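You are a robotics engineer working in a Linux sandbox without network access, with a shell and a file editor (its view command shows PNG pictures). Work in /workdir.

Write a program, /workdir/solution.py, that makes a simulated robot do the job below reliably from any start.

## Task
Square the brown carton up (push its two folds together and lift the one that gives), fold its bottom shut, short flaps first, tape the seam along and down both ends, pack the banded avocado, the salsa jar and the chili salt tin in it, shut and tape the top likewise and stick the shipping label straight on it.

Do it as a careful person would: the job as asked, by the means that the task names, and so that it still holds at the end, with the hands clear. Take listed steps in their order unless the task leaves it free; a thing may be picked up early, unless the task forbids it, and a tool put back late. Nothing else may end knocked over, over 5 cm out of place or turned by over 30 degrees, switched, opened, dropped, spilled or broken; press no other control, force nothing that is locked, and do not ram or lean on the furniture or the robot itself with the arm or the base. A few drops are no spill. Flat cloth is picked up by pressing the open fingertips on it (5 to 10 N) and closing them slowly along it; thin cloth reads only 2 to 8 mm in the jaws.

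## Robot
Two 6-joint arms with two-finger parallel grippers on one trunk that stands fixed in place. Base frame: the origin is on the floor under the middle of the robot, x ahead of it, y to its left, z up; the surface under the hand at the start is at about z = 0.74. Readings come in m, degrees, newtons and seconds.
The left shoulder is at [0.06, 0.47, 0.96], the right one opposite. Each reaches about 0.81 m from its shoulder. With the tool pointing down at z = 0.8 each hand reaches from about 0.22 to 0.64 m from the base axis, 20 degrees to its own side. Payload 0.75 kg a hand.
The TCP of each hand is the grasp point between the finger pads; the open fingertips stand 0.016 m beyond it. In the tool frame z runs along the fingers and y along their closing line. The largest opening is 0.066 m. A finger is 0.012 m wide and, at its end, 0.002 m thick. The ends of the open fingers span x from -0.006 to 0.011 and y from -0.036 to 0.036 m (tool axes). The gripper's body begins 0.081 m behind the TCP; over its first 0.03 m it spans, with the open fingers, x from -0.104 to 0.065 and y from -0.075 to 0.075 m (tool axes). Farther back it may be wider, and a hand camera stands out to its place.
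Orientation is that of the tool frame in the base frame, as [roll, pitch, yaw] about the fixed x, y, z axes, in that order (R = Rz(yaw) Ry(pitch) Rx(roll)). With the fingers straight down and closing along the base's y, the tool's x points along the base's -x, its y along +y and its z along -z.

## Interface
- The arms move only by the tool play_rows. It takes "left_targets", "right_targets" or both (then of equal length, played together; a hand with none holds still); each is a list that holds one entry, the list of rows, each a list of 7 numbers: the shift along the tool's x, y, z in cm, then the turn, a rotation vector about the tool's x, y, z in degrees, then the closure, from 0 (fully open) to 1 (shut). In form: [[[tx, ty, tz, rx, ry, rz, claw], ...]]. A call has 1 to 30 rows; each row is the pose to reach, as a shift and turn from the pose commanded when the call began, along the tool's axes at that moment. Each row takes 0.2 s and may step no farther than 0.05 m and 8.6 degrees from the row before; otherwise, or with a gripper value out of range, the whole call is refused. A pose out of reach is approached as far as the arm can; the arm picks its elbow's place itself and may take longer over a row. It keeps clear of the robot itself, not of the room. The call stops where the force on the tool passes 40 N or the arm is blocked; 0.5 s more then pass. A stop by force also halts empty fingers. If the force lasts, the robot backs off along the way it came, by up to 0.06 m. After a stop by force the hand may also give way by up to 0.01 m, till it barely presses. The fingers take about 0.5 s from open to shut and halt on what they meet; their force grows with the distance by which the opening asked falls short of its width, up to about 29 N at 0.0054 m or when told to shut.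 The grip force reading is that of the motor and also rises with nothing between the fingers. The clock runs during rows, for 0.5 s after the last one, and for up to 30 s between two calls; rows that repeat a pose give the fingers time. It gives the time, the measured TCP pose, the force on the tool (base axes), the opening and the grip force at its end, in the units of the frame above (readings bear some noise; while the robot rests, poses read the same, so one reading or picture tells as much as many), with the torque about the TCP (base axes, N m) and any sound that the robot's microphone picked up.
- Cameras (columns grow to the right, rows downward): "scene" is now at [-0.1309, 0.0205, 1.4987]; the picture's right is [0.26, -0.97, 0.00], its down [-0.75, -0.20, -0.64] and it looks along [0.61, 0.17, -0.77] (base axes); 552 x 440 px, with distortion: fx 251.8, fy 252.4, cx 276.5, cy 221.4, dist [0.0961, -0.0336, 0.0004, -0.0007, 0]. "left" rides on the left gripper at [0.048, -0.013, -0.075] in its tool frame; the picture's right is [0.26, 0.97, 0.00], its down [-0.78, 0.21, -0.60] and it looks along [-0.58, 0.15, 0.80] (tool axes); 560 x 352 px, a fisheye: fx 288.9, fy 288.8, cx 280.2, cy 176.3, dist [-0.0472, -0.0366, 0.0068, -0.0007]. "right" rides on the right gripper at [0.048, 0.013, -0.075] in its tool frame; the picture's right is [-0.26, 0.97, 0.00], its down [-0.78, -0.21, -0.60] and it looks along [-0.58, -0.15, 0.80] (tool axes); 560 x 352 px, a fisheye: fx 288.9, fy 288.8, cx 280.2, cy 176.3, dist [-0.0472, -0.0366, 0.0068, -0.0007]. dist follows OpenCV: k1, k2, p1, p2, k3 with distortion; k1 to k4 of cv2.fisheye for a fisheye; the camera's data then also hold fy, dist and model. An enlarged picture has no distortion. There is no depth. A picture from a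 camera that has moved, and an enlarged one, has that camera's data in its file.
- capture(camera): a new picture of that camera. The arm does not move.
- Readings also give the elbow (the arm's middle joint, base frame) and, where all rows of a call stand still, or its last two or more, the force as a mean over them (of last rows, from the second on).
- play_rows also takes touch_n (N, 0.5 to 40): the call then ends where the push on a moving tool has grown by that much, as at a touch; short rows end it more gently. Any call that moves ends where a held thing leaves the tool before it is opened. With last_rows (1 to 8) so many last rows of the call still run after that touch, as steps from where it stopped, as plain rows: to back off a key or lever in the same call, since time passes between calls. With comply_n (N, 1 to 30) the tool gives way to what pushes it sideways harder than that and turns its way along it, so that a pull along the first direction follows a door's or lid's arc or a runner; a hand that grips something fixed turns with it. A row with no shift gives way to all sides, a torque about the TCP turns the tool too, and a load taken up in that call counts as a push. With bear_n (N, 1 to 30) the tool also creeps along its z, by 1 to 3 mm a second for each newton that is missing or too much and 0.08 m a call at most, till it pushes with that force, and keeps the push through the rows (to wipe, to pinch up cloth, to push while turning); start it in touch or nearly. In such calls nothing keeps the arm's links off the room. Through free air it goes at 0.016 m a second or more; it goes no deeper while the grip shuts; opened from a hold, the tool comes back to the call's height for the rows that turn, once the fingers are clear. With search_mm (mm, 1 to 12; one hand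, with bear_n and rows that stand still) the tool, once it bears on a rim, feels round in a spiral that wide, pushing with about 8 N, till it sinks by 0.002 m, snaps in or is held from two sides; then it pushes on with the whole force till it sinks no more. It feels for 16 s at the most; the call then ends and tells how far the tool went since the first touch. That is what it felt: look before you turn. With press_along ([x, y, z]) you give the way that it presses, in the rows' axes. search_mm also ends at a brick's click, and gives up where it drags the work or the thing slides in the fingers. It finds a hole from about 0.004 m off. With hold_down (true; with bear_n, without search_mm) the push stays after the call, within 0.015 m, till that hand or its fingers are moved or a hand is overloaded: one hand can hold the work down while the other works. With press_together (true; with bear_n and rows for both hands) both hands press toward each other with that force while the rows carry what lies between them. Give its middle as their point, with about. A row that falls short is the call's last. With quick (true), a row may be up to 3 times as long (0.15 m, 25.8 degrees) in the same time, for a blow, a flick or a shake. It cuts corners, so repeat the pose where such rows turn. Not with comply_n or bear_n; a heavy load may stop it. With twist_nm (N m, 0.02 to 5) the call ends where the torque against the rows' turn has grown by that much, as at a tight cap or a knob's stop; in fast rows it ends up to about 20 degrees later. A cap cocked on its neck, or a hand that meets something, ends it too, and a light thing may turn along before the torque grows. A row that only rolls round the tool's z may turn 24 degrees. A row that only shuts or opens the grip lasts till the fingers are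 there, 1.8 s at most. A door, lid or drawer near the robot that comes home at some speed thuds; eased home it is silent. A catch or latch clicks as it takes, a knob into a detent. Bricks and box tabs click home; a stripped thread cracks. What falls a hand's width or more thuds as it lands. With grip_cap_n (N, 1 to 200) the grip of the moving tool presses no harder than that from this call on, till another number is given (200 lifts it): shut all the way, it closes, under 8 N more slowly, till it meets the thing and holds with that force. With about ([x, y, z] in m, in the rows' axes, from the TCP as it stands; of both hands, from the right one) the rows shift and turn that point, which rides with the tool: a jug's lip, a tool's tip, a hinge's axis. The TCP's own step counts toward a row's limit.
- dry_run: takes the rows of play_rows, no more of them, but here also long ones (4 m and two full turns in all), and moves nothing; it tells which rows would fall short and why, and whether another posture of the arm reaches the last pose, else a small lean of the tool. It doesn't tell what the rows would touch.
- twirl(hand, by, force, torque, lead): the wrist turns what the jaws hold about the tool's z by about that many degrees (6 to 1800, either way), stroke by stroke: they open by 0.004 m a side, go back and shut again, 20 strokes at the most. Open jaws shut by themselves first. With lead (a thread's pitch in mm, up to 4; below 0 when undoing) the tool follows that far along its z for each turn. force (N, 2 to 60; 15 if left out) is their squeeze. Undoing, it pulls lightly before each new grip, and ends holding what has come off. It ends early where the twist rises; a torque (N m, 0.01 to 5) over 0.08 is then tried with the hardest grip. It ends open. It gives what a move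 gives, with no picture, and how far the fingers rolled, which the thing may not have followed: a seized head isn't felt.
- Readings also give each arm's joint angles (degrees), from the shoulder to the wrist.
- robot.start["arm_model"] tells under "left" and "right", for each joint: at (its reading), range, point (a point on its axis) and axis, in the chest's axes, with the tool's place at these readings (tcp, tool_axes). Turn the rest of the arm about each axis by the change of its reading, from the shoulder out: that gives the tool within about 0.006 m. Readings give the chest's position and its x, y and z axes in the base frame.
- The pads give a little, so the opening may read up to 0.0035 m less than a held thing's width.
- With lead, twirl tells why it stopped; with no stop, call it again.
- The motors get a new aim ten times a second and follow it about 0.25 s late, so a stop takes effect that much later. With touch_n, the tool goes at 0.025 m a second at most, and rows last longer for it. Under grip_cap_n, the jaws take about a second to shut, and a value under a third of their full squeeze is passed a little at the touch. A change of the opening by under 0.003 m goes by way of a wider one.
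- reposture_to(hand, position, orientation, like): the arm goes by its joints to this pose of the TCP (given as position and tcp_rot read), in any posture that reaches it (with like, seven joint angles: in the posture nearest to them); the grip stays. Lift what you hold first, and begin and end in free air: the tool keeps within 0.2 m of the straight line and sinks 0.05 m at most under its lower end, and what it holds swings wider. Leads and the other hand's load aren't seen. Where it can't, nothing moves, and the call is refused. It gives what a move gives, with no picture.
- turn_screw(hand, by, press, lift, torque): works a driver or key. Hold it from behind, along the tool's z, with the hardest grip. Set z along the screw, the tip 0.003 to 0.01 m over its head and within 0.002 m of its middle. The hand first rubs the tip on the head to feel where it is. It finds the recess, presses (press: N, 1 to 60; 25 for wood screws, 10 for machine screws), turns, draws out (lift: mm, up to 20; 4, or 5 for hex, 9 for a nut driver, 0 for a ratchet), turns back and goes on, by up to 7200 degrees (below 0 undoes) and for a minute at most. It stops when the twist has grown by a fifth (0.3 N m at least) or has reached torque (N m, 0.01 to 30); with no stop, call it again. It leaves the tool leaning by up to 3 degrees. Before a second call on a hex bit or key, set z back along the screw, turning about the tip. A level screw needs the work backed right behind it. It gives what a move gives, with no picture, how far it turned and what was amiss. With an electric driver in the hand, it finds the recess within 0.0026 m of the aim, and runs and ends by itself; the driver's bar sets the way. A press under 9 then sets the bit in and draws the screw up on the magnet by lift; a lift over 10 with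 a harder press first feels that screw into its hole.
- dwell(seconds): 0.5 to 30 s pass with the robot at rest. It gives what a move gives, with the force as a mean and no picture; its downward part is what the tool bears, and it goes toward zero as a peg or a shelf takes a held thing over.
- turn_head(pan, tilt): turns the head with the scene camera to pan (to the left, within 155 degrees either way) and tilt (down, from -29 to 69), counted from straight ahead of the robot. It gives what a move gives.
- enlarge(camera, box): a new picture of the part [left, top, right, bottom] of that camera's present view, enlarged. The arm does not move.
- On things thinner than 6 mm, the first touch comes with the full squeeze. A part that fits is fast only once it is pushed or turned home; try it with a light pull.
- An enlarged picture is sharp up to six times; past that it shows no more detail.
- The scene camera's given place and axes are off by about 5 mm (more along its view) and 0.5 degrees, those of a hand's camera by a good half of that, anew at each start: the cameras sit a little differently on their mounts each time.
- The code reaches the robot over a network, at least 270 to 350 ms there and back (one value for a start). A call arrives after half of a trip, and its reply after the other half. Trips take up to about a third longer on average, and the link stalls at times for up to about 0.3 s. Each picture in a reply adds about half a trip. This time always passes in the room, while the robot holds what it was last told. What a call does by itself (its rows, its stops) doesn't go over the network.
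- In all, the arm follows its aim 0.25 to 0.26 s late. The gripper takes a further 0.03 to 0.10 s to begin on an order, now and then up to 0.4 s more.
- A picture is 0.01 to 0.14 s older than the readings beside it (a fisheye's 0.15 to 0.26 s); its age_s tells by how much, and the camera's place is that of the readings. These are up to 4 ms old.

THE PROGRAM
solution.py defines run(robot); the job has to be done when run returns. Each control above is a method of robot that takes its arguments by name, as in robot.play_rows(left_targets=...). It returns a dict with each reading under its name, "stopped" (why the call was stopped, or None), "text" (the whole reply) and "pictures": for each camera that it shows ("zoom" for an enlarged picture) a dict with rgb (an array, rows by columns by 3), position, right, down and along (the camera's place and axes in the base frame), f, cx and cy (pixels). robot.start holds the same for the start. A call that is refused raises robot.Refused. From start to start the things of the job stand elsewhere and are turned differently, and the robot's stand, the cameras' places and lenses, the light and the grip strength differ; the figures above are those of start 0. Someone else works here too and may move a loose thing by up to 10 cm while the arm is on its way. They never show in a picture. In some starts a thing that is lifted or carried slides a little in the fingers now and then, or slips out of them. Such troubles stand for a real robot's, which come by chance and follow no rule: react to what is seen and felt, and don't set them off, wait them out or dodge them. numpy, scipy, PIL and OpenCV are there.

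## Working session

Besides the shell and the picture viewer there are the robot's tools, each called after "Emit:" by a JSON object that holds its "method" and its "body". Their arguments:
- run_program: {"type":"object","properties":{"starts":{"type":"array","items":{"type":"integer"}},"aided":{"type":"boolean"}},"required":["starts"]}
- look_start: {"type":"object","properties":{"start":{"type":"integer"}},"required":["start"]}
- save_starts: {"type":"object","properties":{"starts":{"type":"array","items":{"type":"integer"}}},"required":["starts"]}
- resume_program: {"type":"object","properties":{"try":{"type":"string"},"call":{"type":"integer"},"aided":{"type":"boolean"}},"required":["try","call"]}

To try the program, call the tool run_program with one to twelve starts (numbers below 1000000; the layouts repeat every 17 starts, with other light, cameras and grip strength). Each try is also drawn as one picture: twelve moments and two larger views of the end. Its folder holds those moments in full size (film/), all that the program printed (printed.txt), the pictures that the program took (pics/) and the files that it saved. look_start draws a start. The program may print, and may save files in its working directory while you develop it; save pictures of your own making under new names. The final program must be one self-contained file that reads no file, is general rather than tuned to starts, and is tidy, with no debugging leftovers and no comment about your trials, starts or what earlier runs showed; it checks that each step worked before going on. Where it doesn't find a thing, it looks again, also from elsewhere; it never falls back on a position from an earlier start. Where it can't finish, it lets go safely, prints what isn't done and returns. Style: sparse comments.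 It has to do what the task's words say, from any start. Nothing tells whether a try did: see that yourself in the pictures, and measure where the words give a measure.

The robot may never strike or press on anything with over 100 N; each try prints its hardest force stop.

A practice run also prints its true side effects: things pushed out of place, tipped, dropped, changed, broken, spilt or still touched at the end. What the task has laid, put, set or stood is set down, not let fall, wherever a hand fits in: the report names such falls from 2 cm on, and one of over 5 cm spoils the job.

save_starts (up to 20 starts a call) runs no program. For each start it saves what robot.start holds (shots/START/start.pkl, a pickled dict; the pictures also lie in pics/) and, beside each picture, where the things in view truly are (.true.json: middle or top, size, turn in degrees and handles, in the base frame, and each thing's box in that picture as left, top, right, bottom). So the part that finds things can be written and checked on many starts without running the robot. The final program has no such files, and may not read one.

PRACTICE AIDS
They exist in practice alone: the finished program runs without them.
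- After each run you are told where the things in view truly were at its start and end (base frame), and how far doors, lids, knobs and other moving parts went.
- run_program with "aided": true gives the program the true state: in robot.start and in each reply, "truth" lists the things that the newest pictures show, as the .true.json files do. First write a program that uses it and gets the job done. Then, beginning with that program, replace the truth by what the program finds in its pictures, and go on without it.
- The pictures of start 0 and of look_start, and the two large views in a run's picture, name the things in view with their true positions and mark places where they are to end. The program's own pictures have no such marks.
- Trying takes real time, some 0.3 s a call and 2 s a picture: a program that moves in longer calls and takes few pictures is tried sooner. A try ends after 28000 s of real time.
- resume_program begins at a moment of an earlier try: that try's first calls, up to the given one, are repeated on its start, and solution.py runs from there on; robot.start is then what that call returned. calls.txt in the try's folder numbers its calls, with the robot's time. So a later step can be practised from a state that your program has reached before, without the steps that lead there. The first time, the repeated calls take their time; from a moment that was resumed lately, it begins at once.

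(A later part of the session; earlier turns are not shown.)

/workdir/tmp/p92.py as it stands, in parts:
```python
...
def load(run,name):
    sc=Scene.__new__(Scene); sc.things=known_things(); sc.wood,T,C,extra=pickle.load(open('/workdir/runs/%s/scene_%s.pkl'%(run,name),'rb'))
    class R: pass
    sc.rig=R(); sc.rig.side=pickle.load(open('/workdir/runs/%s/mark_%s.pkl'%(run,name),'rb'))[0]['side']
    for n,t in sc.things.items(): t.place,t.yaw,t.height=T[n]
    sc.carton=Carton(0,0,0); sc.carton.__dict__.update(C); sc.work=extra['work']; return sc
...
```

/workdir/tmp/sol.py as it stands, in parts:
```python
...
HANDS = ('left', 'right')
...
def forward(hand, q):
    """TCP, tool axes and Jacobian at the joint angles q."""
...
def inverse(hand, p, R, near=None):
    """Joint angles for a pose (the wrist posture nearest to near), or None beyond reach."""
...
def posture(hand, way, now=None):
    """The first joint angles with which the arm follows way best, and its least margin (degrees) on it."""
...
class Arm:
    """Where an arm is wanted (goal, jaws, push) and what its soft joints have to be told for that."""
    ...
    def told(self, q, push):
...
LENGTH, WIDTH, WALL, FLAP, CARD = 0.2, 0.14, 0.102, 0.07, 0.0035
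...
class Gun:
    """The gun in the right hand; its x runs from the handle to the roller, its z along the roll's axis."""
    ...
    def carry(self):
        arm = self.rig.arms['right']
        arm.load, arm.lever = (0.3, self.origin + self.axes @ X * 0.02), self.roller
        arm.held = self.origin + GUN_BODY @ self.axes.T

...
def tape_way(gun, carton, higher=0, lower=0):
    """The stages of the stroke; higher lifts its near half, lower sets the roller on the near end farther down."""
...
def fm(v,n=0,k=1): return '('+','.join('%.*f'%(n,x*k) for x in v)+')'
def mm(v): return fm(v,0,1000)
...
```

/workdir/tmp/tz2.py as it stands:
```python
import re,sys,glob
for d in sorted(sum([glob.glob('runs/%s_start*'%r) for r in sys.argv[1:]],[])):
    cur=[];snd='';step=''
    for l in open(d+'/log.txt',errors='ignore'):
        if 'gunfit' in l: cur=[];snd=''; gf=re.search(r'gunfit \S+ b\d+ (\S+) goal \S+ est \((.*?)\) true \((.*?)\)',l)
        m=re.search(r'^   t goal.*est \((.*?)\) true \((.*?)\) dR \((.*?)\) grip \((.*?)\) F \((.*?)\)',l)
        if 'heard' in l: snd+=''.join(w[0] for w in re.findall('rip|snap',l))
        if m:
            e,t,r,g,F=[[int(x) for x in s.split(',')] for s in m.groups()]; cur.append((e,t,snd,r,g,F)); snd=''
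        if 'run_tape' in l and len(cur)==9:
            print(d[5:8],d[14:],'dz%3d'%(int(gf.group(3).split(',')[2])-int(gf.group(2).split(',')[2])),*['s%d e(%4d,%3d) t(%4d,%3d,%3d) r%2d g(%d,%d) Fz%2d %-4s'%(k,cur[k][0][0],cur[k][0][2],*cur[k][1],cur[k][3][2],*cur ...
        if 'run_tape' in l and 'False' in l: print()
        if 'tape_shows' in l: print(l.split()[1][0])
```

```bash
cd /workdir && python3 tmp/tz2.py 083 084 085 | cut -c1-200; cat src/dev.py; cat tmp/p92.py | head -30
```

```text
083 76 dz  0 s3 e( -11, 11) t( -13, -5, 10) r-1 g(-56,-18) Fz 8 rrrr s4 e( -73,  4) t( -58, -2, 10) r 4 g(-55,-18) Fz-3 rr   s5 e(-122,-12) t(-121, -2,-12) r 0 g(-55,-18) Fz-2 r    T T
083 76 dz  0 s3 e( -13, 10) t( -17,  0, 10) r-1 g(-54,-18) Fz 6 rrr  s4 e( -76,  4) t( -62, -5, 10) r 4 g(-53,-17) Fz-1 rr   s5 e(-123, -9) t(-123,  3,-11) r 0 g(-53,-17) Fz-1 rr   T T
083 78 dz  0 s3 e( -13, 11) t( -16, -6, 10) r-1 g(-53,-16) Fz 8 rrr  s4 e( -73,  5) t( -68, -4,  9) r 2 g(-51,-17) Fz-2 rrr  s5 e(-123,-12) t(-125, -1, -9) r 0 g(-49,-18) Fz 0 rr   T T
083 79 dz -1 s3 e( -11, 13) t(  -9, -1, 10) r 1 g(-49,-18) Fz 8 rrr  s4 e( -73,  6) t( -61,  1, 10) r 2 g(-49,-21) Fz-1 rr   s5 e(-123,-13) t(-117,  2, -8) r 1 g(-49,-21) Fz 0 rr   T T
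083 79 dz -1 s3 e( -12, 12) t( -12,  1, 10) r 0 g(-52,-16) Fz 5 rrr  s4 e( -74,  5) t( -64,  2,  9) r 2 g(-52,-21) Fz-1 rr   s5 e(-124,-10) t(-119,  6, -4) r 1 g(-51,-21) Fz-2 rr   T T
083 81 dz  2 s3 e( -12, 10) t(  -8, -5, 10) r 1 g(-52,-19) Fz 7 rrr  s4 e( -72,  5) t( -62, -5, 10) r 2 g(-54,-22) Fz-1 rrr  s5 e(-123,-13) t(-119, -3, -9) r 0 g(-54,-20) Fz-1 rr   T T
083 81 dz  4 s3 e( -12,  9) t(  -9, -1, 10) r 0 g(-53,-18) Fz 3 rrr  s4 e( -71,  6) t( -66, -4,  9) r 1 g(-54,-21) Fz 0 rrr  s5 e(-122,-11) t(-119, -1, -8) r 0 g(-55,-20) Fz-2 rr   T T
083 82 dz  1 s3 e( -12,  9) t( -18,  1,  9) r-1 g(-55,-14) Fz 6 rrr  s4 e( -68, 11) t( -72, -6, 10) r 0 g(-54,-13) Fz 2 rrr  s5 e(-122,-11) t(-126, -6,-16) r 0 g(-53,-13) Fz-1 r    T T
083 82 dz  1 s3 e( -12, 10) t( -18,  0, 10) r-1 g(-54,-15) Fz 6 rrrr s4 e( -68, 11) t( -68, -3,  9) r 1 g(-54,-13) Fz 2 rrr  s5 e(-124,-12) t(-129, -2,-18) r-1 g(-52,-13) Fz 0 rr   T T
083 84 dz -3 s3 e( -11, 12) t( -14, -3, 10) r-1 g(-56,-18) Fz 9 rrr  s4 e( -72,  6) t( -62, -7,  9) r 4 g(-55,-15) Fz 1 rrr  s5 e(-121,-12) t(-123, -4,-15) r 0 g(-54,-15) Fz-1 rr   T T
083 84 dz -2 s3 e( -11, 12) t( -17, -6, 10) r-2 g(-58,-18) Fz 7 rrrr s4 e( -72,  7) t( -62,-11,  9) r 3 g(-57,-14) Fz 0 rr   s5 e(-123,-10) t(-124, -7,-14) r 0 g(-55,-15) Fz-2 rr   T T
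083 85 dz -5 s3 e(  -9, 15) t( -19, -1, 10) r-3 g(-57,-18) Fz12 rrrr s4 e( -75,  5) t( -57, -2, 10) r 6 g(-54,-13) Fz-2 rr   s5 e(-122,-10) t(-121,  2,-13) r 0 g(-52,-14) Fz-1 r    T T
083 85 dz -6 s3 e( -11, 15) t( -19, -1, 10) r-2 g(-60,-17) Fz 9 rrr  s4 e( -73,  5) t( -56, -6, 10) r 6 g(-56,-13) Fz-1 rr   s5 e(-123,-11) t(-123, -3,-15) r 0 g(-55,-13) Fz-1 r    T F
083 85 dz -6 s3 e( -10, 17) t( -29,  0,  9) r-6 g(-60,-18) Fz10 rrrr s4 e( -70,  8) t( -51, -8, 10) r 6 g(-55,-14) Fz 0 rr   s5 e(-125,-12) t(-120, -3,-16) r 1 g(-54,-13) Fz-2 rr   T F
083 85 dz -6 s3 e( -11, 15) t( -20,  1, 10) r-3 g(-56,-18) Fz 8 rrrr s4 e( -73,  6) t( -55, -6, 10) r 6 g(-53,-13) Fz-1 r    s5 e(-123,-10) t(-122,  1,-13) r 0 g(-51,-14) Fz-1 r    T T
083 86 dz -1 s3 e(  -9, 11) t( -14,-12, 10) r-1 g(-58,-15) Fz 9 rrrr s4 e( -71,  7) t( -65,-13,  9) r 3 g(-56,-12) Fz-2 rr   s5 e(-122,-11) t(-124,-12,-14) r 0 g(-56,-13) Fz-1 rr   T T
083 86 dz  0 s3 e( -11, 11) t( -17,-11, 10) r-1 g(-58,-16) Fz 6 rrr  s4 e( -71,  7) t( -63,-14,  9) r 4 g(-57,-12) Fz 0 rr   s5 e(-122,-10) t(-123,-14,-12) r 1 g(-57,-13) Fz-2 rr   T T
083 87 dz -4 s3 e( -11, 15) t( -12, -3, 10) r-1 g(-55,-21) Fz 8 rrrr s4 e( -76,  8) t( -59, -6, 10) r 4 g(-56,-18) Fz-2 rr   s5 e(-123, -8) t(-117, -2, -9) r 1 g(-55,-17) Fz-1 r    T T
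083 88 dz -1 s3 e( -11, 10) t( -19, -7, 10) r-2 g(-60,-16) Fz 7 rrr  s4 e( -72,  6) t( -61,-13, 10) r 5 g(-59,-11) Fz-2 rrr  s5 e(-123,-11) t(-126,-10,-22) r-2 g(-61,-12) Fz 0 rr   T T
083 88 dz  1 s3 e( -12,  9) t( -15, -6, 10) r-1 g(-60,-17) Fz 5 rrrr s4 e( -72,  6) t( -62,-16,  9) r 4 g(-62,-12) Fz 0 rrr  s5 e(-124,-11) t(-129,-12,-21) r-1 g(-62,-12) Fz-2      F 
083 88 dz  1 s3 e( -12,  9) t( -17, -8,  9) r-1 g(-60,-16) Fz 7 rrrr s4 e( -72,  6) t( -61,-16, 10) r 5 g(-61,-11) Fz 0 rr   s5 e(-123,-11) t(-127,-14,-20) r-1 g(-61,-13) Fz-1 r    T T
083 89 dz  0 s3 e(  -9, 12) t(  -4,  4, 10) r 0 g(-57,-22) Fz10 rrrr s4 e( -75,  1) t( -53, -1, 10) r 4 g(-59,-25) Fz-4 rr   s5 e(-122,-12) t(-112,  1, -6) r 1 g(-61,-24) Fz 0 r    T T
083 89 dz -1 s3 e(  -9, 13) t(  -5, -6, 10) r 0 g(-52,-22) Fz 7 rrr  s4 e( -75,  2) t( -51, -3, 10) r 5 g(-54,-25) Fz-2 rr   s5 e(-122,-10) t(-112,  0, -4) r 1 g(-54,-23) Fz-2      T T
083 90 dz -1 s3 e( -11, 12) t( -14,  0, 10) r-1 g(-55,-18) Fz 8 rrrr s4 e( -76,  5) t( -63, -2, 10) r 4 g(-54,-18) Fz-2 rr   s5 e(-122,-11) t(-121,  1,-10) r 0 g(-53,-19) Fz 0 r    T T
083 90 dz -1 s3 e( -11, 13) t( -14, -4, 10) r-1 g(-56,-18) Fz 7 rrr  s4 e( -74,  5) t( -63, -5,  9) r 3 g(-55,-18) Fz 0 rr   s5 e(-123,-11) t(-120, -2, -8) r 1 g(-54,-18) Fz-2 r    T T
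084 100 dz  1 s3 e( -12, 10) t( -18,  0, 10) r-2 g(-53,-19) Fz 7 rrr  s4 e( -72,  6) t( -62, -5, 10) r 3 g(-54,-18) Fz-2 rrr  s5 e(-122,-11) t(-122, -2,-15) r-1 g(-54,-17) Fz-2 rr   T T
084 100 dz -1 s3 e( -11, 11) t( -18,  1, 10) r-2 g(-54,-18) Fz 6 rrrr s4 e( -72,  6) t( -60, -7,  9) r 3 g(-53,-17) Fz 0 rr   s5 e(-123,-11) t(-122, -1,-15) r-1 g(-53,-18) Fz-1 rr   T T
084 101 dz -4 s3 e( -10, 13) t( -16, -9, 10) r-2 g(-58,-18) Fz10 rrr  s4 e( -75,  5) t( -60, -8, 10) r 5 g(-55,-14) Fz-1 rr   s5 e(-122,-12) t(-121, -6,-15) r 0 g(-55,-14) Fz-1 r    T F
084 101 dz -4 s3 e( -10, 14) t( -16, -9, 10) r-2 g(-56,-17) Fz10 rrrr s4 e( -73,  7) t( -59, -8, 10) r 5 g(-54,-14) Fz-1 rrr  s5 e(-121,-13) t(-121, -7,-17) r-1 g(-53,-15) Fz-1 r    T T
084 101 dz -3 s3 e( -11, 12) t( -19, -9, 10) r-2 g(-58,-18) Fz 7 rrr  s4 e( -73,  5) t( -59,-11, 10) r 5 g(-56,-14) Fz-2 rrr  s5 e(-122,-11) t(-124, -9,-17) r-1 g(-56,-15) Fz-2 r    T T
084 102 dz -3 s3 e( -10, 14) t( -17, -3, 10) r-1 g(-56,-15) Fz10 rrr  s4 e( -74,  7) t( -64, -5, 10) r 4 g(-53,-13) Fz-2 rr   s5 e(-121,-12) t(-124, -5,-14) r 0 g(-51,-14) Fz 0 rr   T T
084 102 dz -3 s3 e( -11, 14) t( -16,  1, 10) r-1 g(-56,-15) Fz 7 rrr  s4 e( -74,  7) t( -63, -5, 10) r 4 g(-54,-13) Fz 0 rr   s5 e(-123,-10) t(-124,  1,-12) r 0 g(-51,-14) Fz 0 r    T T
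084 91 dz  0 s3 e( -11,  9) t( -14, -6, 10) r-1 g(-56,-18) Fz 7 rrr  s4 e( -74,  5) t( -69, -9,  9) r 2 g(-56,-17) Fz-2 rrr  s5 e(-123,-13) t(-123, -6,-12) r 0 g(-56,-17) Fz-1 r    T T
084 91 dz  2 s3 e( -11,  9) t( -15, -4,  9) r-1 g(-55,-17) Fz 5 rrr  s4 e( -73,  7) t( -68, -9, 10) r 2 g(-54,-16) Fz 1 rrr  s5 e(-123,-11) t(-125, -7,-12) r-1 g(-54,-18) Fz-1 r    T T
084 92 dz  0 s3 e( -12, 10) t( -14,  0, 10) r-1 g(-55,-18) Fz 8 rrr  s4 e( -74,  6) t( -63, -8, 10) r 3 g(-55,-17) Fz-2 rr   s5 e(-122,-11) t(-121, -6,-11) r 0 g(-56,-18) Fz 0 rr   T T
084 93 dz  0 s3 e( -11, 11) t( -17, -7, 11) r-2 g(-52,-17) Fz 7 rrr  s4 e( -74,  5) t( -65, -4,  9) r 3 g(-52,-16) Fz-2 rrr  s5 e(-121,-12) t(-123,  0,-15) r-1 g(-51,-17) Fz 0 rr   T T
084 93 dz  0 s3 e( -10, 10) t( -14, -7,  9) r-1 g(-55,-17) Fz 7 rrr  s4 e( -73,  5) t( -65, -6,  9) r 3 g(-53,-16) Fz 1 rr   s5 e(-124,-10) t(-125,  1,-11) r 0 g(-53,-17) Fz 0 rr   T T
084 94 dz  4 s3 e( -13,  7) t( -14, -8, 10) r 0 g(-51,-17) Fz 6 rrr  s4 e( -72,  5) t( -69, -7, 11) r 1 g(-50,-20) Fz-2 rrr  s5 e(-122,-11) t(-123, -5, -7) r 0 g(-51,-22) Fz 0 r    T T
084 94 dz  2 s3 e( -13,  8) t( -14, -4, 10) r 0 g(-53,-17) Fz 4 rrrr s4 e( -71,  5) t( -69, -4, 10) r 1 g(-52,-20) Fz-2 rrr  s5 e(-122,-13) t(-123, -1, -8) r 0 g(-52,-22) Fz-1 r    T T
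084 95 dz -2 s3 e( -10, 12) t( -12, -1, 10) r-1 g(-54,-18) Fz 9 rrr  s4 e( -73,  5) t( -62, -2,  9) r 3 g(-53,-19) Fz-2 rr   s5 e(-123,-12) t(-120, -1, -8) r 1 g(-52,-19) Fz 0 r    T T
084 95 dz -3 s3 e(  -9, 14) t( -14, -6, 11) r-2 g(-57,-18) Fz 9 rrr  s4 e( -75,  6) t( -60, -9, 10) r 4 g(-56,-19) Fz-2 rr   s5 e(-121,-11) t(-116,  1, -8) r 1 g(-56,-19) Fz-1 rr   T T
084 96 dz -4 s3 e( -10, 17) t(  -8,  1, 10) r 0 g(-56,-20) Fz 8 rrr  s4 e( -76, 12) t( -64,  3, 10) r 2 g(-56,-18) Fz-4 rr   s5 e(-123, -8) t(-117,  7,-10) r 0 g(-55,-17) Fz-1 rr   T T
084 96 dz -4 s3 e( -10, 16) t( -10,  0, 10) r 0 g(-54,-19) Fz 8 rrrr s4 e( -72, 10) t( -59,  2, 10) r 3 g(-54,-19) Fz 1 rr   s5 e(-123,-11) t(-115,  5,-11) r 1 g(-54,-16) Fz-1 rr   T T
084 97 dz  1 s3 e( -10, 10) t( -15, -9,  9) r 0 g(-55,-13) Fz 7 rrr  s4 e( -74,  6) t( -64, -7, 10) r 5 g(-53,-12) Fz-2 rrr  s5 e(-121, -9) t(-124, -6,-14) r 0 g(-53,-13) Fz 0 rr   T T
084 98 dz  0 s3 e( -12, 12) t( -10,  3, 10) r-1 g(-56,-21) Fz 7 rrrr s4 e( -72,  8) t( -60, -2, 10) r 3 g(-58,-19) Fz-2 rr   s5 e(-122,-11) t(-118,  3,-12) r 0 g(-58,-18) Fz 0 rr   T T
084 98 dz -1 s3 e( -11, 12) t(  -9,  1, 10) r-1 g(-54,-21) Fz 6 rrr  s4 e( -69,  8) t( -58, -2, 10) r 2 g(-55,-19) Fz 1 rrr  s5 e(-123,-11) t(-118,  2,-13) r 0 g(-56,-16) Fz-1 rr   T T
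084 99 dz  3 s3 e( -11,  9) t( -15, -1, 10) r 0 g(-53,-13) Fz 4 rrr  s4 e( -74,  9) t( -79, -6, 10) r 0 g(-51,-14) Fz-3 rrr  s5 e(-121, -6) t(-127, -5, -8) r-1 g(-50,-17) Fz 0 r    T T

# ================= development only
import pickle, os, copy, time, traceback
np.set_printoptions(precision=4,suppress=True,linewidth=170)
LOG=open('log.txt','w') if os.environ.get('OFFLINE') is None else None
def fm(v,n=0,k=1): return '('+','.join('%.*f'%(n,x*k) for x in v)+')'
def mm(v): return fm(v,0,1000)
def log(*a): print(*a,file=LOG,flush=True)
DRY=False; TRUTH={}; MEM={}; NCALL=[0]; SC=[None]; PICS=True
_call=Rig.call
def call(self,name,**args):
    r=_call(self,name,**args); NCALL[0]+=1
    if 'truth' in r:
        [TRUTH.pop(k) for k in list(TRUTH) if 'carton' in k]; TRUTH.update({t['name']:t for t in r['truth']})
    t=[l[:150] for l in r['text'].split('\n') if l.strip() and not l.startswith(('left_','right_','time','chest','head','right joints','left joints')) and 'truth' not in l and not l.startswith('stops so far')]
    if t and name not in('enlarge','capture'): log('   #%d'%NCALL[0],*t[:3])
    if 'left_position' in r: pickle.dump((name,args,{k:v for k,v in r.items() if k not in('pictures',)},{h:(a.q,a.aim,a.drag,a.trim,a.push,a.offset,a.goal) for h,a in self.arms.items()},NCALL[0]),open('hist.pkl','ab'))
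    return r
Rig.call=call
def smark(name,sc,**extra):
    rig,eye=sc.rig,sc.eye
    st={k:v for k,v in rig.__dict__.items() if k not in('robot','tallest')}; st['reply']={k:v for k,v in rig.reply.items() if k!='pictures'}; st['arms']={h:dict(a.__dict__) for h,a in rig.arms.items()}
    pickle.dump((st,eye.correction,eye.whole,[],NCALL[0],dict(TRUTH)),open('mark_%s.pkl'%name,'wb'))
    extra.update(work=sc.work,gun_home=sc.gun_home,gun=None)
    pickle.dump((sc.wood,{n:(t.place,t.yaw,t.height) for n,t in sc.things.items()},sc.carton and sc.carton.__dict__,extra),open('scene_%s.pkl'%name,'wb'))
    log('MARK',name,'call',NCALL[0],'t %.0f'%rig.reply['time_s'],time.strftime('%H:%M:%S'))
def sresume(robot,run,name):
    st,corr,whole,more,n,T=pickle.load(open('/workdir/runs/%s/mark_%s.pkl'%(run,name),'rb'))
    rig=Rig.__new__(Rig); A={h:Arm(h) for h in HANDS}
    for h in HANDS: A[h].__dict__.update(st['arms'][h])
    rig.robot=robot; rig.sounds=[]; rig.tallest=TABLE_TOP; rig.side=-.68; rig.__dict__.update(st); rig.arms=A; eye=Eye.__new__(Eye); eye.rig=rig; eye.correction=corr; eye.whole=whole; NCALL[0]=n; TRUTH.update(T)
    f='/workdir/runs/%s/scene_%s.pkl'%(run,name)
    if not os.path.exists(f): sc=Scene(rig,eye); sc.survey(); return sc
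    sc=Scene.__new__(Scene); sc.rig,sc.eye,sc.things,sc.carton=rig,eye,known_things(),None
    sc.wood,T,C,extra=pickle.load(open(f,'rb')); MEM.update(extra); sc.work,sc.gun_home,sc.gun=extra.get('work'),extra.get('gun_home'),None
    sc.gun_higher=0; sc.gun_home=sc.gun_home or T['tape gun'][:2]
    for a in A.values(): a.put_back=None
    for n,t in sc.things.items(): t.place,t.yaw,t.height=T[n]
    if C: sc.carton=Carton(0,0,0); sc.carton.__dict__.update(C); sc.expect(sc.carton)
    SC[0]=sc
    return sc
def tr(n): return TRUTH.get(n)
def angles():
    s=''
    for n,t in TRUTH.items():
        if n=='brown carton': s='C%s y%.0f t%.0f'%(mm(t['centre']),t['yaw'],t['tilt'])+s
        elif n.endswith('wall'):
            if 'w=' not in s: s+=' w=%.0f'%(180-t['now'] if 'back' in n else t['now'])
        elif n.endswith('flap') and abs(t['now'])>1.5: s+=' %s%s=%.0f'%(n.split()[2][0].replace('b','k'),n.split()[3][0],t['now'])
    return s
def brief(rig,tag='',hands=HANDS):
    log(tag,*[h[0]+mm(rig.tip(h))+'e'+mm(rig.pose(h)[0]-rig.goal(h)[0])+'F'+fm(rig.force(h)) for h in hands],angles())
def away(rig):
    rig.call('turn_head',pan=-100,tilt=-25); rig.call('capture',camera='scene')
def shot(eye,name,p,r=0.15):
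    if DRY: return
    v=eye.look(np.array(p,float),r); cv2.imwrite('s_%s.png'%name,(255*(v.rgb[...,::-1]/255)**.75).astype(np.uint8)); return v
def handshot(rig,h,name):
    p=rig.call('capture',camera=h)['pictures'][h]; cv2.imwrite('s_%s.png'%name,p['rgb'][...,::-1]); return p
def guntrue(R0):
    t=tr('red tape gun'); c=vec(*t['centre']); h=vec(*t['handles'][0])-c
    def f(v):
        R=turn(v)@R0
        return np.r_[(R@vec(-0.093,-0.0175,0)-h)*1000,np.degrees(np.arccos(min(1,R[2,2])))-t['tilt'],v*.05]
    return c,turn(least_squares(f,np.zeros(3)).x)@R0
def gunlog(rig,gun,tag,k=None):
    p,R=rig.pose('right'); RG=R@gun.axes; x=(); f=(lambda P:mm(P)) if k is None else (lambda P:mm((P-k.centre-Z*CARD)@np.c_[k.u,k.n,Z]))
    if tr('red tape gun') and not DRY:
        c,Rt=guntrue(RG); x=('true',f(c+Rt@ROLLER),'dR',fm(rotvec(RG.T@Rt)),'grip',mm(Rt.T@(p-c)))
    log(tag,'goal',f(rig.goal('right')[0]+rig.goal('right')[1]@gun.roller),'est',f(p+R@gun.roller),*x,'F',fm(rig.force('right')),'g%.1f'%(rig.gap('right')*1000),angles())
TN={'tray':'goods tray','avocado':'banded avocado','jar':'salsa jar','tin':'chili salt tin','label':'shipping label','tape gun':'red tape gun','flat carton':'brown carton'}
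def klog(k):
    l,r=tr('brown carton left wall'),tr('brown carton right wall'); e=''
    if l and r and not DRY:
        l,r=vec(*l['centre']),vec(*r['centre']); e='err%s y%+.1f'%(mm((k.centre-(rz(k.yaw)@turn(X*90*k.lying))[:,2]*.051-(l+r)/2)[:2]),wrap(k.yaw-heading(r-l),180))
    log('  carton',mm(k.centre),'y%.1f s%.1f'%(k.yaw,k.skew),fm(list(k.flaps.values())),'%.2f'%k.score,e,'|',angles().partition(' t')[2][2:])
def glog(tag,n,k=None):
    t=tr(TN[n]); log('  ',tag,n,'none' if not t else (mm(vec(*t['centre']) if k is None else (vec(*t['centre'])-k.centre*vec(1,1,0))@rz(k.yaw)),'y%.0f t%.0f'%(t['yaw'],t['tilt'])))
import os; os.environ['OFFLINE']='1'
exec(open('/workdir/tmp/sol.py').read())
def load(run,name):
    sc=Scene.__new__(Scene); sc.things=known_things(); sc.wood,T,C,extra=pickle.load(open('/workdir/runs/%s/scene_%s.pkl'%(run,name),'rb'))
    class R: pass
    sc.rig=R(); sc.rig.side=pickle.load(open('/workdir/runs/%s/mark_%s.pkl'%(run,name),'rb'))[0]['side']
    for n,t in sc.things.items(): t.place,t.yaw,t.height=T[n]
    sc.carton=Carton(0,0,0); sc.carton.__dict__.update(C); sc.work=extra['work']; return sc
if __name__=='__main__':
    sc=load('084_start92','turn_over'); sc.things['tin'].place=None
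    print({n:(mm(t.place),round(t.yaw)) for n,t in sc.things.items() if t.place is not None}, mm(sc.carton.centre), sc.carton.yaw)
    plan,laid=plan_relay(sc,'avocado'); print(plan[0],mm(laid.place),laid.yaw)
    g=sc.things['avocado']; g.place=vec(.314,-.079,.767); g.yaw=108
    print(plan_packing(sc,'avocado')[0])
    for room,pick in standing_ways(sc,'avocado',g.place,g.yaw,25): print(room,ease('right',pick),heading(pick[0][1][:,2]))
    for tilt in (25,40,52):
        for room,pick in standing_ways(sc,'avocado',g.place,g.yaw,tilt): print(tilt,room,ease('left',pick),heading(pick[0][1][:,2]))
```

```bash
cd /workdir && grep -n "^   t goal\|gunfit\|heard" runs/084_start101/log.txt | cut -c1-170 | sed -n 1,60p; cat dev/t.py; cat mk.sh; grep -n "roll_tape\|run_tape" -A6 dev/*.py | grep -v "^dev/[a-s]" | head -20; ls dev | tail -80 | tr '\n' ' '
```

```text
53:  gunfit 0.73 b53 (-53,-17,-8) goal (400,-345,893) est (399,-343,895) true (399,-346,891) dR (2,-0,0) grip (-56,-20,-8) F (-0,1,1) g21.8 C(351,-219,861) y-31 t90 fb=52
56:   t goal (141,0,-50) est (140,0,-48) true (142,-9,-53) dR (-5,-1,0) grip (-57,-18,-11) F (-17,-2,-8) g21.8 C(352,-217,861) y-31 t90 lb=90 fb=90 w=89 kb=90 ft=2
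57:   #215 heard: rip
58:   t goal (116,0,-36) est (92,6,-36) true (112,3,-50) dR (-2,-0,7) grip (-57,-17,-10) F (23,2,-1) g23.5 C(352,-217,861) y-31 t90 lb=90 fb=90 w=89 kb=90 ft=2
59:   #216 heard: rip, rip
60:   t goal (86,0,26) est (86,-0,22) true (91,-2,15) dR (-0,-0,1) grip (-58,-19,-9) F (20,4,2) g21.8 C(352,-217,861) y-31 t90 lb=90 fb=90 w=89 kb=90 ft=2
61:   #217 heard: rip, rip, rip
62:   t goal (-10,-0,12) est (-10,-2,13) true (-16,-9,10) dR (-2,-1,-2) grip (-58,-18,-9) F (8,4,10) g21.8 C(352,-217,861) y-31 t90 lb=90 fb=90 w=89 kb=90 kt=2
63:   #219 heard: rip, rip
64:   t goal (-74,-0,14) est (-75,-4,5) true (-60,-8,10) dR (1,-1,5) grip (-55,-14,-8) F (0,-7,-1) g22.7 C(353,-216,861) y-31 t90 w=89 kb=90 lb=90 fb=90 kt=2
65:   #222 heard: rip
66:   t goal (-122,0,-7) est (-122,-1,-12) true (-121,-6,-15) dR (-1,-1,-0) grip (-55,-14,-8) F (-0,0,-1) g21.8 C(351,-219,861) y-31 t90 kb=90 w=89 lb=90 fb=90 ft=3
67:   #223 heard: snap, rip
68:   t goal (-116,-0,-58) est (-108,-4,-61) true (-120,-9,-82) dR (-1,-1,-7) grip (-56,-15,-8) F (-6,4,-0) g23.1 C(351,-219,861) y-31 t90 kb=90 w=89 lb=90 fb=90 ft=3
69:   t goal (-116,-0,-62) est (-111,3,-57) true (-131,-4,-72) dR (1,-2,-7) grip (-57,-16,-8) F (-8,15,-0) g23.3 C(351,-219,861) y-31 t90 kb=90 w=89 lb=90 fb=90 ft=3
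70:   #225 heard: snap
71:   t goal (-151,-0,40) est (-151,-1,35) true (-172,-6,25) dR (1,-2,-7) grip (-57,-17,-7) F (-0,3,-9) g23.3 C(351,-219,861) y-31 t90 kb=90 w=89 lb=90 fb=90 ft=3
80:  gunfit 0.72 b53 (-51,-17,-7) goal (402,-342,896) est (400,-342,896) true (401,-344,892) dR (2,-0,-0) grip (-55,-20,-8) F (0,1,1) g21.8 C(353,-216,861) y-31 t90 fb=90
83:   t goal (140,0,-50) est (141,-1,-48) true (142,-10,-53) dR (-5,-1,0) grip (-56,-18,-11) F (-17,-2,-10) g21.8 C(350,-222,861) y-31 t90 lb=90 w=89 kb=90 fb=90 rb=90 kt
84:   #265 heard: rip
85:   t goal (116,0,-36) est (94,6,-37) true (114,3,-51) dR (-0,-0,7) grip (-56,-17,-9) F (14,-1,-4) g23.5 C(350,-222,861) y-31 t90 lb=90 w=89 kb=90 fb=90 rb=90 kt=-3
86:   #266 heard: rip
87:   t goal (85,-0,26) est (86,-0,23) true (88,-1,16) dR (1,0,1) grip (-57,-19,-10) F (19,4,2) g21.8 C(350,-222,861) y-31 t90 lb=90 w=89 kb=90 fb=90 rb=90 kt=-3
88:   #267 heard: rip, rip, rip, rip
89:   t goal (-10,0,12) est (-10,-2,14) true (-16,-9,10) dR (-2,-1,-2) grip (-56,-17,-9) F (9,5,10) g21.8 C(350,-222,861) y-31 t90 lb=90 w=89 kb=90 fb=90 rb=90 kt=-3
90:   #269 heard: rip, rip, rip
91:   t goal (-74,0,15) est (-73,-4,7) true (-59,-8,10) dR (1,-1,5) grip (-54,-14,-8) F (0,-8,-1) g22.7 C(352,-218,861) y-31 t90 w=89 kb=90 lb=90 fb=90 rb=90
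92:   #272 heard: rip
93:   t goal (-122,0,-7) est (-121,-1,-13) true (-121,-7,-17) dR (-1,-1,-1) grip (-53,-15,-8) F (-0,0,-1) g21.8 C(351,-221,861) y-31 t90 kb=90 w=89 rb=90 lb=90 fb=90 kt=-
94:   #273 heard: rip
95:   t goal (-116,-0,-58) est (-107,-2,-61) true (-118,-7,-83) dR (-1,-1,-6) grip (-55,-16,-9) F (-6,4,-1) g23.1 C(351,-221,861) y-31 t90 kb=90 w=89 rb=90 lb=90 fb=90 kt
96:   t goal (-116,-0,-62) est (-111,2,-58) true (-129,-8,-73) dR (0,-3,-7) grip (-56,-16,-8) F (-8,13,-0) g23.1 C(351,-221,861) y-31 t90 kb=90 w=89 rb=90 lb=90 fb=90 kt=
97:   #275 heard: snap
98:   t goal (-150,-0,40) est (-152,0,36) true (-171,-6,25) dR (1,-2,-6) grip (-56,-17,-7) F (0,2,-9) g23.3 C(351,-221,861) y-31 t90 kb=90 w=89 rb=90 lb=90 fb=90 kt=-2
179:  gunfit 0.87 b52 (-55,-17,-9) goal (371,-369,891) est (371,-370,892) true (371,-371,889) dR (2,-0,-1) grip (-57,-20,-10) F (8,1,0) g21.8 C(421,-120,792) y-36 t90 kt=
182:   t goal (141,0,-50) est (137,0,-50) true (137,2,-53) dR (3,1,-1) grip (-58,-20,-11) F (-12,-2,-3) g21.8 C(421,-120,792) y-36 t90 lt=90 w=89 ft=90 kt=90 lb=90 fb=90 
183:   #575 heard: rip
184:   t goal (116,0,-36) est (94,3,-39) true (113,-1,-52) dR (-1,-1,6) grip (-59,-17,-11) F (19,-2,-6) g23.5 C(421,-120,792) y-36 t90 lt=90 w=89 ft=90 kt=90 lb=90 fb=90 
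185:   #576 heard: rip
186:   t goal (85,0,26) est (85,-1,22) true (87,-9,16) dR (-3,-1,0) grip (-59,-18,-12) F (16,1,-3) g21.8 C(421,-120,792) y-36 t90 lt=90 w=89 ft=90 kt=90 lb=90 fb=90 kb=90
187:   #577 heard: rip, rip, rip
188:   t goal (-10,0,12) est (-11,-1,12) true (-19,-9,10) dR (-2,-1,-2) grip (-58,-18,-11) F (8,3,7) g22.1 C(421,-120,792) y-36 t90 lt=90 w=89 ft=90 kt=90 lb=90 fb=90 kb=
189:   #579 heard: rip, rip, rip
190:   t goal (-74,-0,12) est (-73,-5,5) true (-59,-11,10) dR (2,-2,5) grip (-56,-14,-10) F (-0,-8,-2) g22.9 C(421,-120,792) y-36 t90 ft=90 lt=90 w=89 fb=90 kt=90 lb=90
191:   #582 heard: rip
192:   t goal (-121,0,-7) est (-122,-1,-11) true (-124,-9,-17) dR (-1,-2,-1) grip (-56,-15,-10) F (3,-10,-2) g21.8 C(421,-121,792) y-36 t90 ft=90 lt=90 kt=90 fb=90 w=89 l
193:   #583 heard: rip, snap, rip
194:   t goal (-116,-0,-50) est (-106,-4,-52) true (-118,-11,-72) dR (-1,-2,-6) grip (-57,-16,-11) F (-4,3,-0) g22.9 C(421,-121,792) y-36 t90 ft=90 lt=90 kt=90 fb=90 w=89
195:   t goal (-116,-0,-54) est (-105,0,-51) true (-126,-7,-65) dR (-0,-2,-7) grip (-58,-16,-10) F (-5,12,-4) g23.1 C(421,-121,792) y-36 t90 ft=90 lt=90 kt=90 fb=90 w=89 
196:   #585 heard: snap
197:   t goal (-151,-0,40) est (-151,0,37) true (-172,-5,28) dR (-0,-1,-6) grip (-58,-16,-9) F (-1,1,-10) g23.1 C(421,-121,792) y-36 t90 ft=90 lt=90 kt=90 fb=90 w=89 lb=9
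def run(robot): job(robot)
#!/bin/bash
cd /workdir; cat src/[0-9]*.py src/dev.py dev/aid.py > tmp/sol.py; cat tmp/sol.py ${1:-dev/t.py} > solution.py; python3 -m py_compile solution.py && python3 -m pyflakes solution.py 2>/dev/null | grep -v redefinition | head
aid.py box0.py gun0.py lib0.py p1.py p2.py p3.py t.py t2.py 
```

```bash
cd /workdir && ./mk.sh && cat > tmp/p101.py <<'E'
exec(open('/workdir/tmp/p92.py').read().split("if __name__")[0])
for mark in ('fold_bottom','fold_top'):
    sc=load('084_start101',mark); k=sc.carton; sc.rig.arms={h:Arm(h) for h in HANDS}
    gun=Gun(sc.rig); gun.carry(); arm=sc.rig.arms['right']
    way=tape_way(gun,k); q=posture('right',sum(way.values(),[]))[0]
    for st,ps in way.items():
        for p,R,_,push in ps:
            q=inverse('right',p,R,q); arm.aim=None
            a=forward('right',arm.told(q,push)); arm.aim=None; b=forward('right',arm.told(q,0*push))
            f=lambda P:(P-k.centre-Z*CARD)@np.c_[k.u,k.n,Z]
            print(mark,st,mm(f(p+R@gun.roller)),'cmd',mm(f(p+R@gun.roller+a[0]+a[1]@gun.roller-b[0]-b[1]@gun.roller)),fm(q))
E
python3 tmp/p101.py; grep -n "tape" dev/aid.py | cut -c1-220
```

```text
fold_bottom approach (140,-110,-50) cmd (140,-110,-50) (-3,17,79,42,79,-65)
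fold_bottom approach (141,0,-50) cmd (140,-0,-50) (8,30,59,40,78,-51)
fold_bottom set on (124,0,-48) cmd (124,0,-48) (9,27,64,40,75,-51)
fold_bottom set on (116,0,-36) cmd (62,16,-29) (10,25,64,40,76,-50)
fold_bottom far end (116,0,4) cmd (63,16,12) (10,26,55,39,83,-44)
fold_bottom far end (116,0,24) cmd (101,5,26) (10,27,49,38,86,-42)
fold_bottom far end (86,0,26) cmd (85,0,26) (13,20,59,37,81,-42)
fold_bottom far half (84,-0,12) cmd (89,-8,-2) (14,18,65,36,77,-44)
fold_bottom far half (-10,-0,12) cmd (-14,-7,-1) (33,-3,89,19,58,-31)
fold_bottom near half (-74,0,12) cmd (-83,-7,-4) (81,-5,101,-48,61,25)
fold_bottom edge (-92,0,12) cmd (-101,-7,-8) (97,9,99,-67,76,38)
fold_bottom edge (-110,0,12) cmd (-118,-7,-9) (101,14,96,-70,81,39)
fold_bottom edge (-119,-0,8) cmd (-120,-2,3) (103,21,94,-73,85,41)
fold_bottom edge (-122,0,-7) cmd (-122,-1,-10) (104,22,95,-73,85,43)
fold_bottom near end (-116,-0,-11) cmd (-89,-6,-8) (103,22,96,-73,84,44)
fold_bottom near end (-116,-0,-58) cmd (-89,-7,-55) (103,26,99,-74,82,51)
fold_bottom cut (-116,-0,-62) cmd (-80,-5,-56) (90,3,107,-58,60,44)
fold_bottom leave (-151,-0,-62) cmd (-151,-0,-62) (94,7,103,-57,64,45)
fold_bottom leave (-151,-0,40) cmd (-151,-0,40) (88,-1,88,-44,70,25)
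fold_top approach (140,-110,-50) cmd (140,-110,-50) (-8,14,98,45,68,-76)
fold_top approach (140,-0,-50) cmd (140,0,-50) (4,25,81,44,65,-62)
fold_top set on (123,-0,-48) cmd (123,-0,-48) (6,22,85,44,63,-62)
fold_top set on (116,0,-36) cmd (64,12,-31) (6,20,85,43,63,-60)
fold_top far end (116,0,4) cmd (64,13,10) (6,19,80,41,68,-55)
fold_top far end (116,0,24) cmd (101,4,26) (6,18,76,40,71,-53)
fold_top far end (86,0,26) cmd (86,0,26) (10,13,84,40,67,-52)
fold_top far half (83,-0,12) cmd (88,-10,-2) (11,11,88,39,63,-53)
fold_top far half (-10,-0,12) cmd (-14,-9,-0) (33,-7,107,21,44,-33)
fold_top near half (-74,-0,12) cmd (-81,-9,-3) (82,-2,111,-55,57,41)
fold_top edge (-91,0,12) cmd (-99,-8,-6) (97,15,105,-68,75,51)
fold_top edge (-109,0,12) cmd (-116,-8,-7) (101,22,100,-70,81,51)
fold_top edge (-118,-0,8) cmd (-120,-2,3) (103,29,96,-72,86,51)
fold_top edge (-121,0,-7) cmd (-122,-1,-9) (104,31,96,-72,85,53)
fold_top near end (-116,-0,-11) cmd (-90,-6,-8) (103,30,97,-72,84,54)
fold_top near end (-116,-0,-50) cmd (-90,-7,-48) (103,35,98,-73,83,59)
fold_top cut (-116,-0,-54) cmd (-81,-5,-50) (91,9,113,-63,59,58)
fold_top leave (-151,-0,-54) cmd (-151,-0,-54) (95,12,108,-61,63,58)
fold_top leave (-151,-0,40) cmd (-150,-0,40) (90,0,100,-49,65,39)
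22:for n in('run_tape','tape_shows','pick_up','lower','sight_gun','open_flat'): after(None,n,lambda r,*a,n=n:log('  '+n,r))
```

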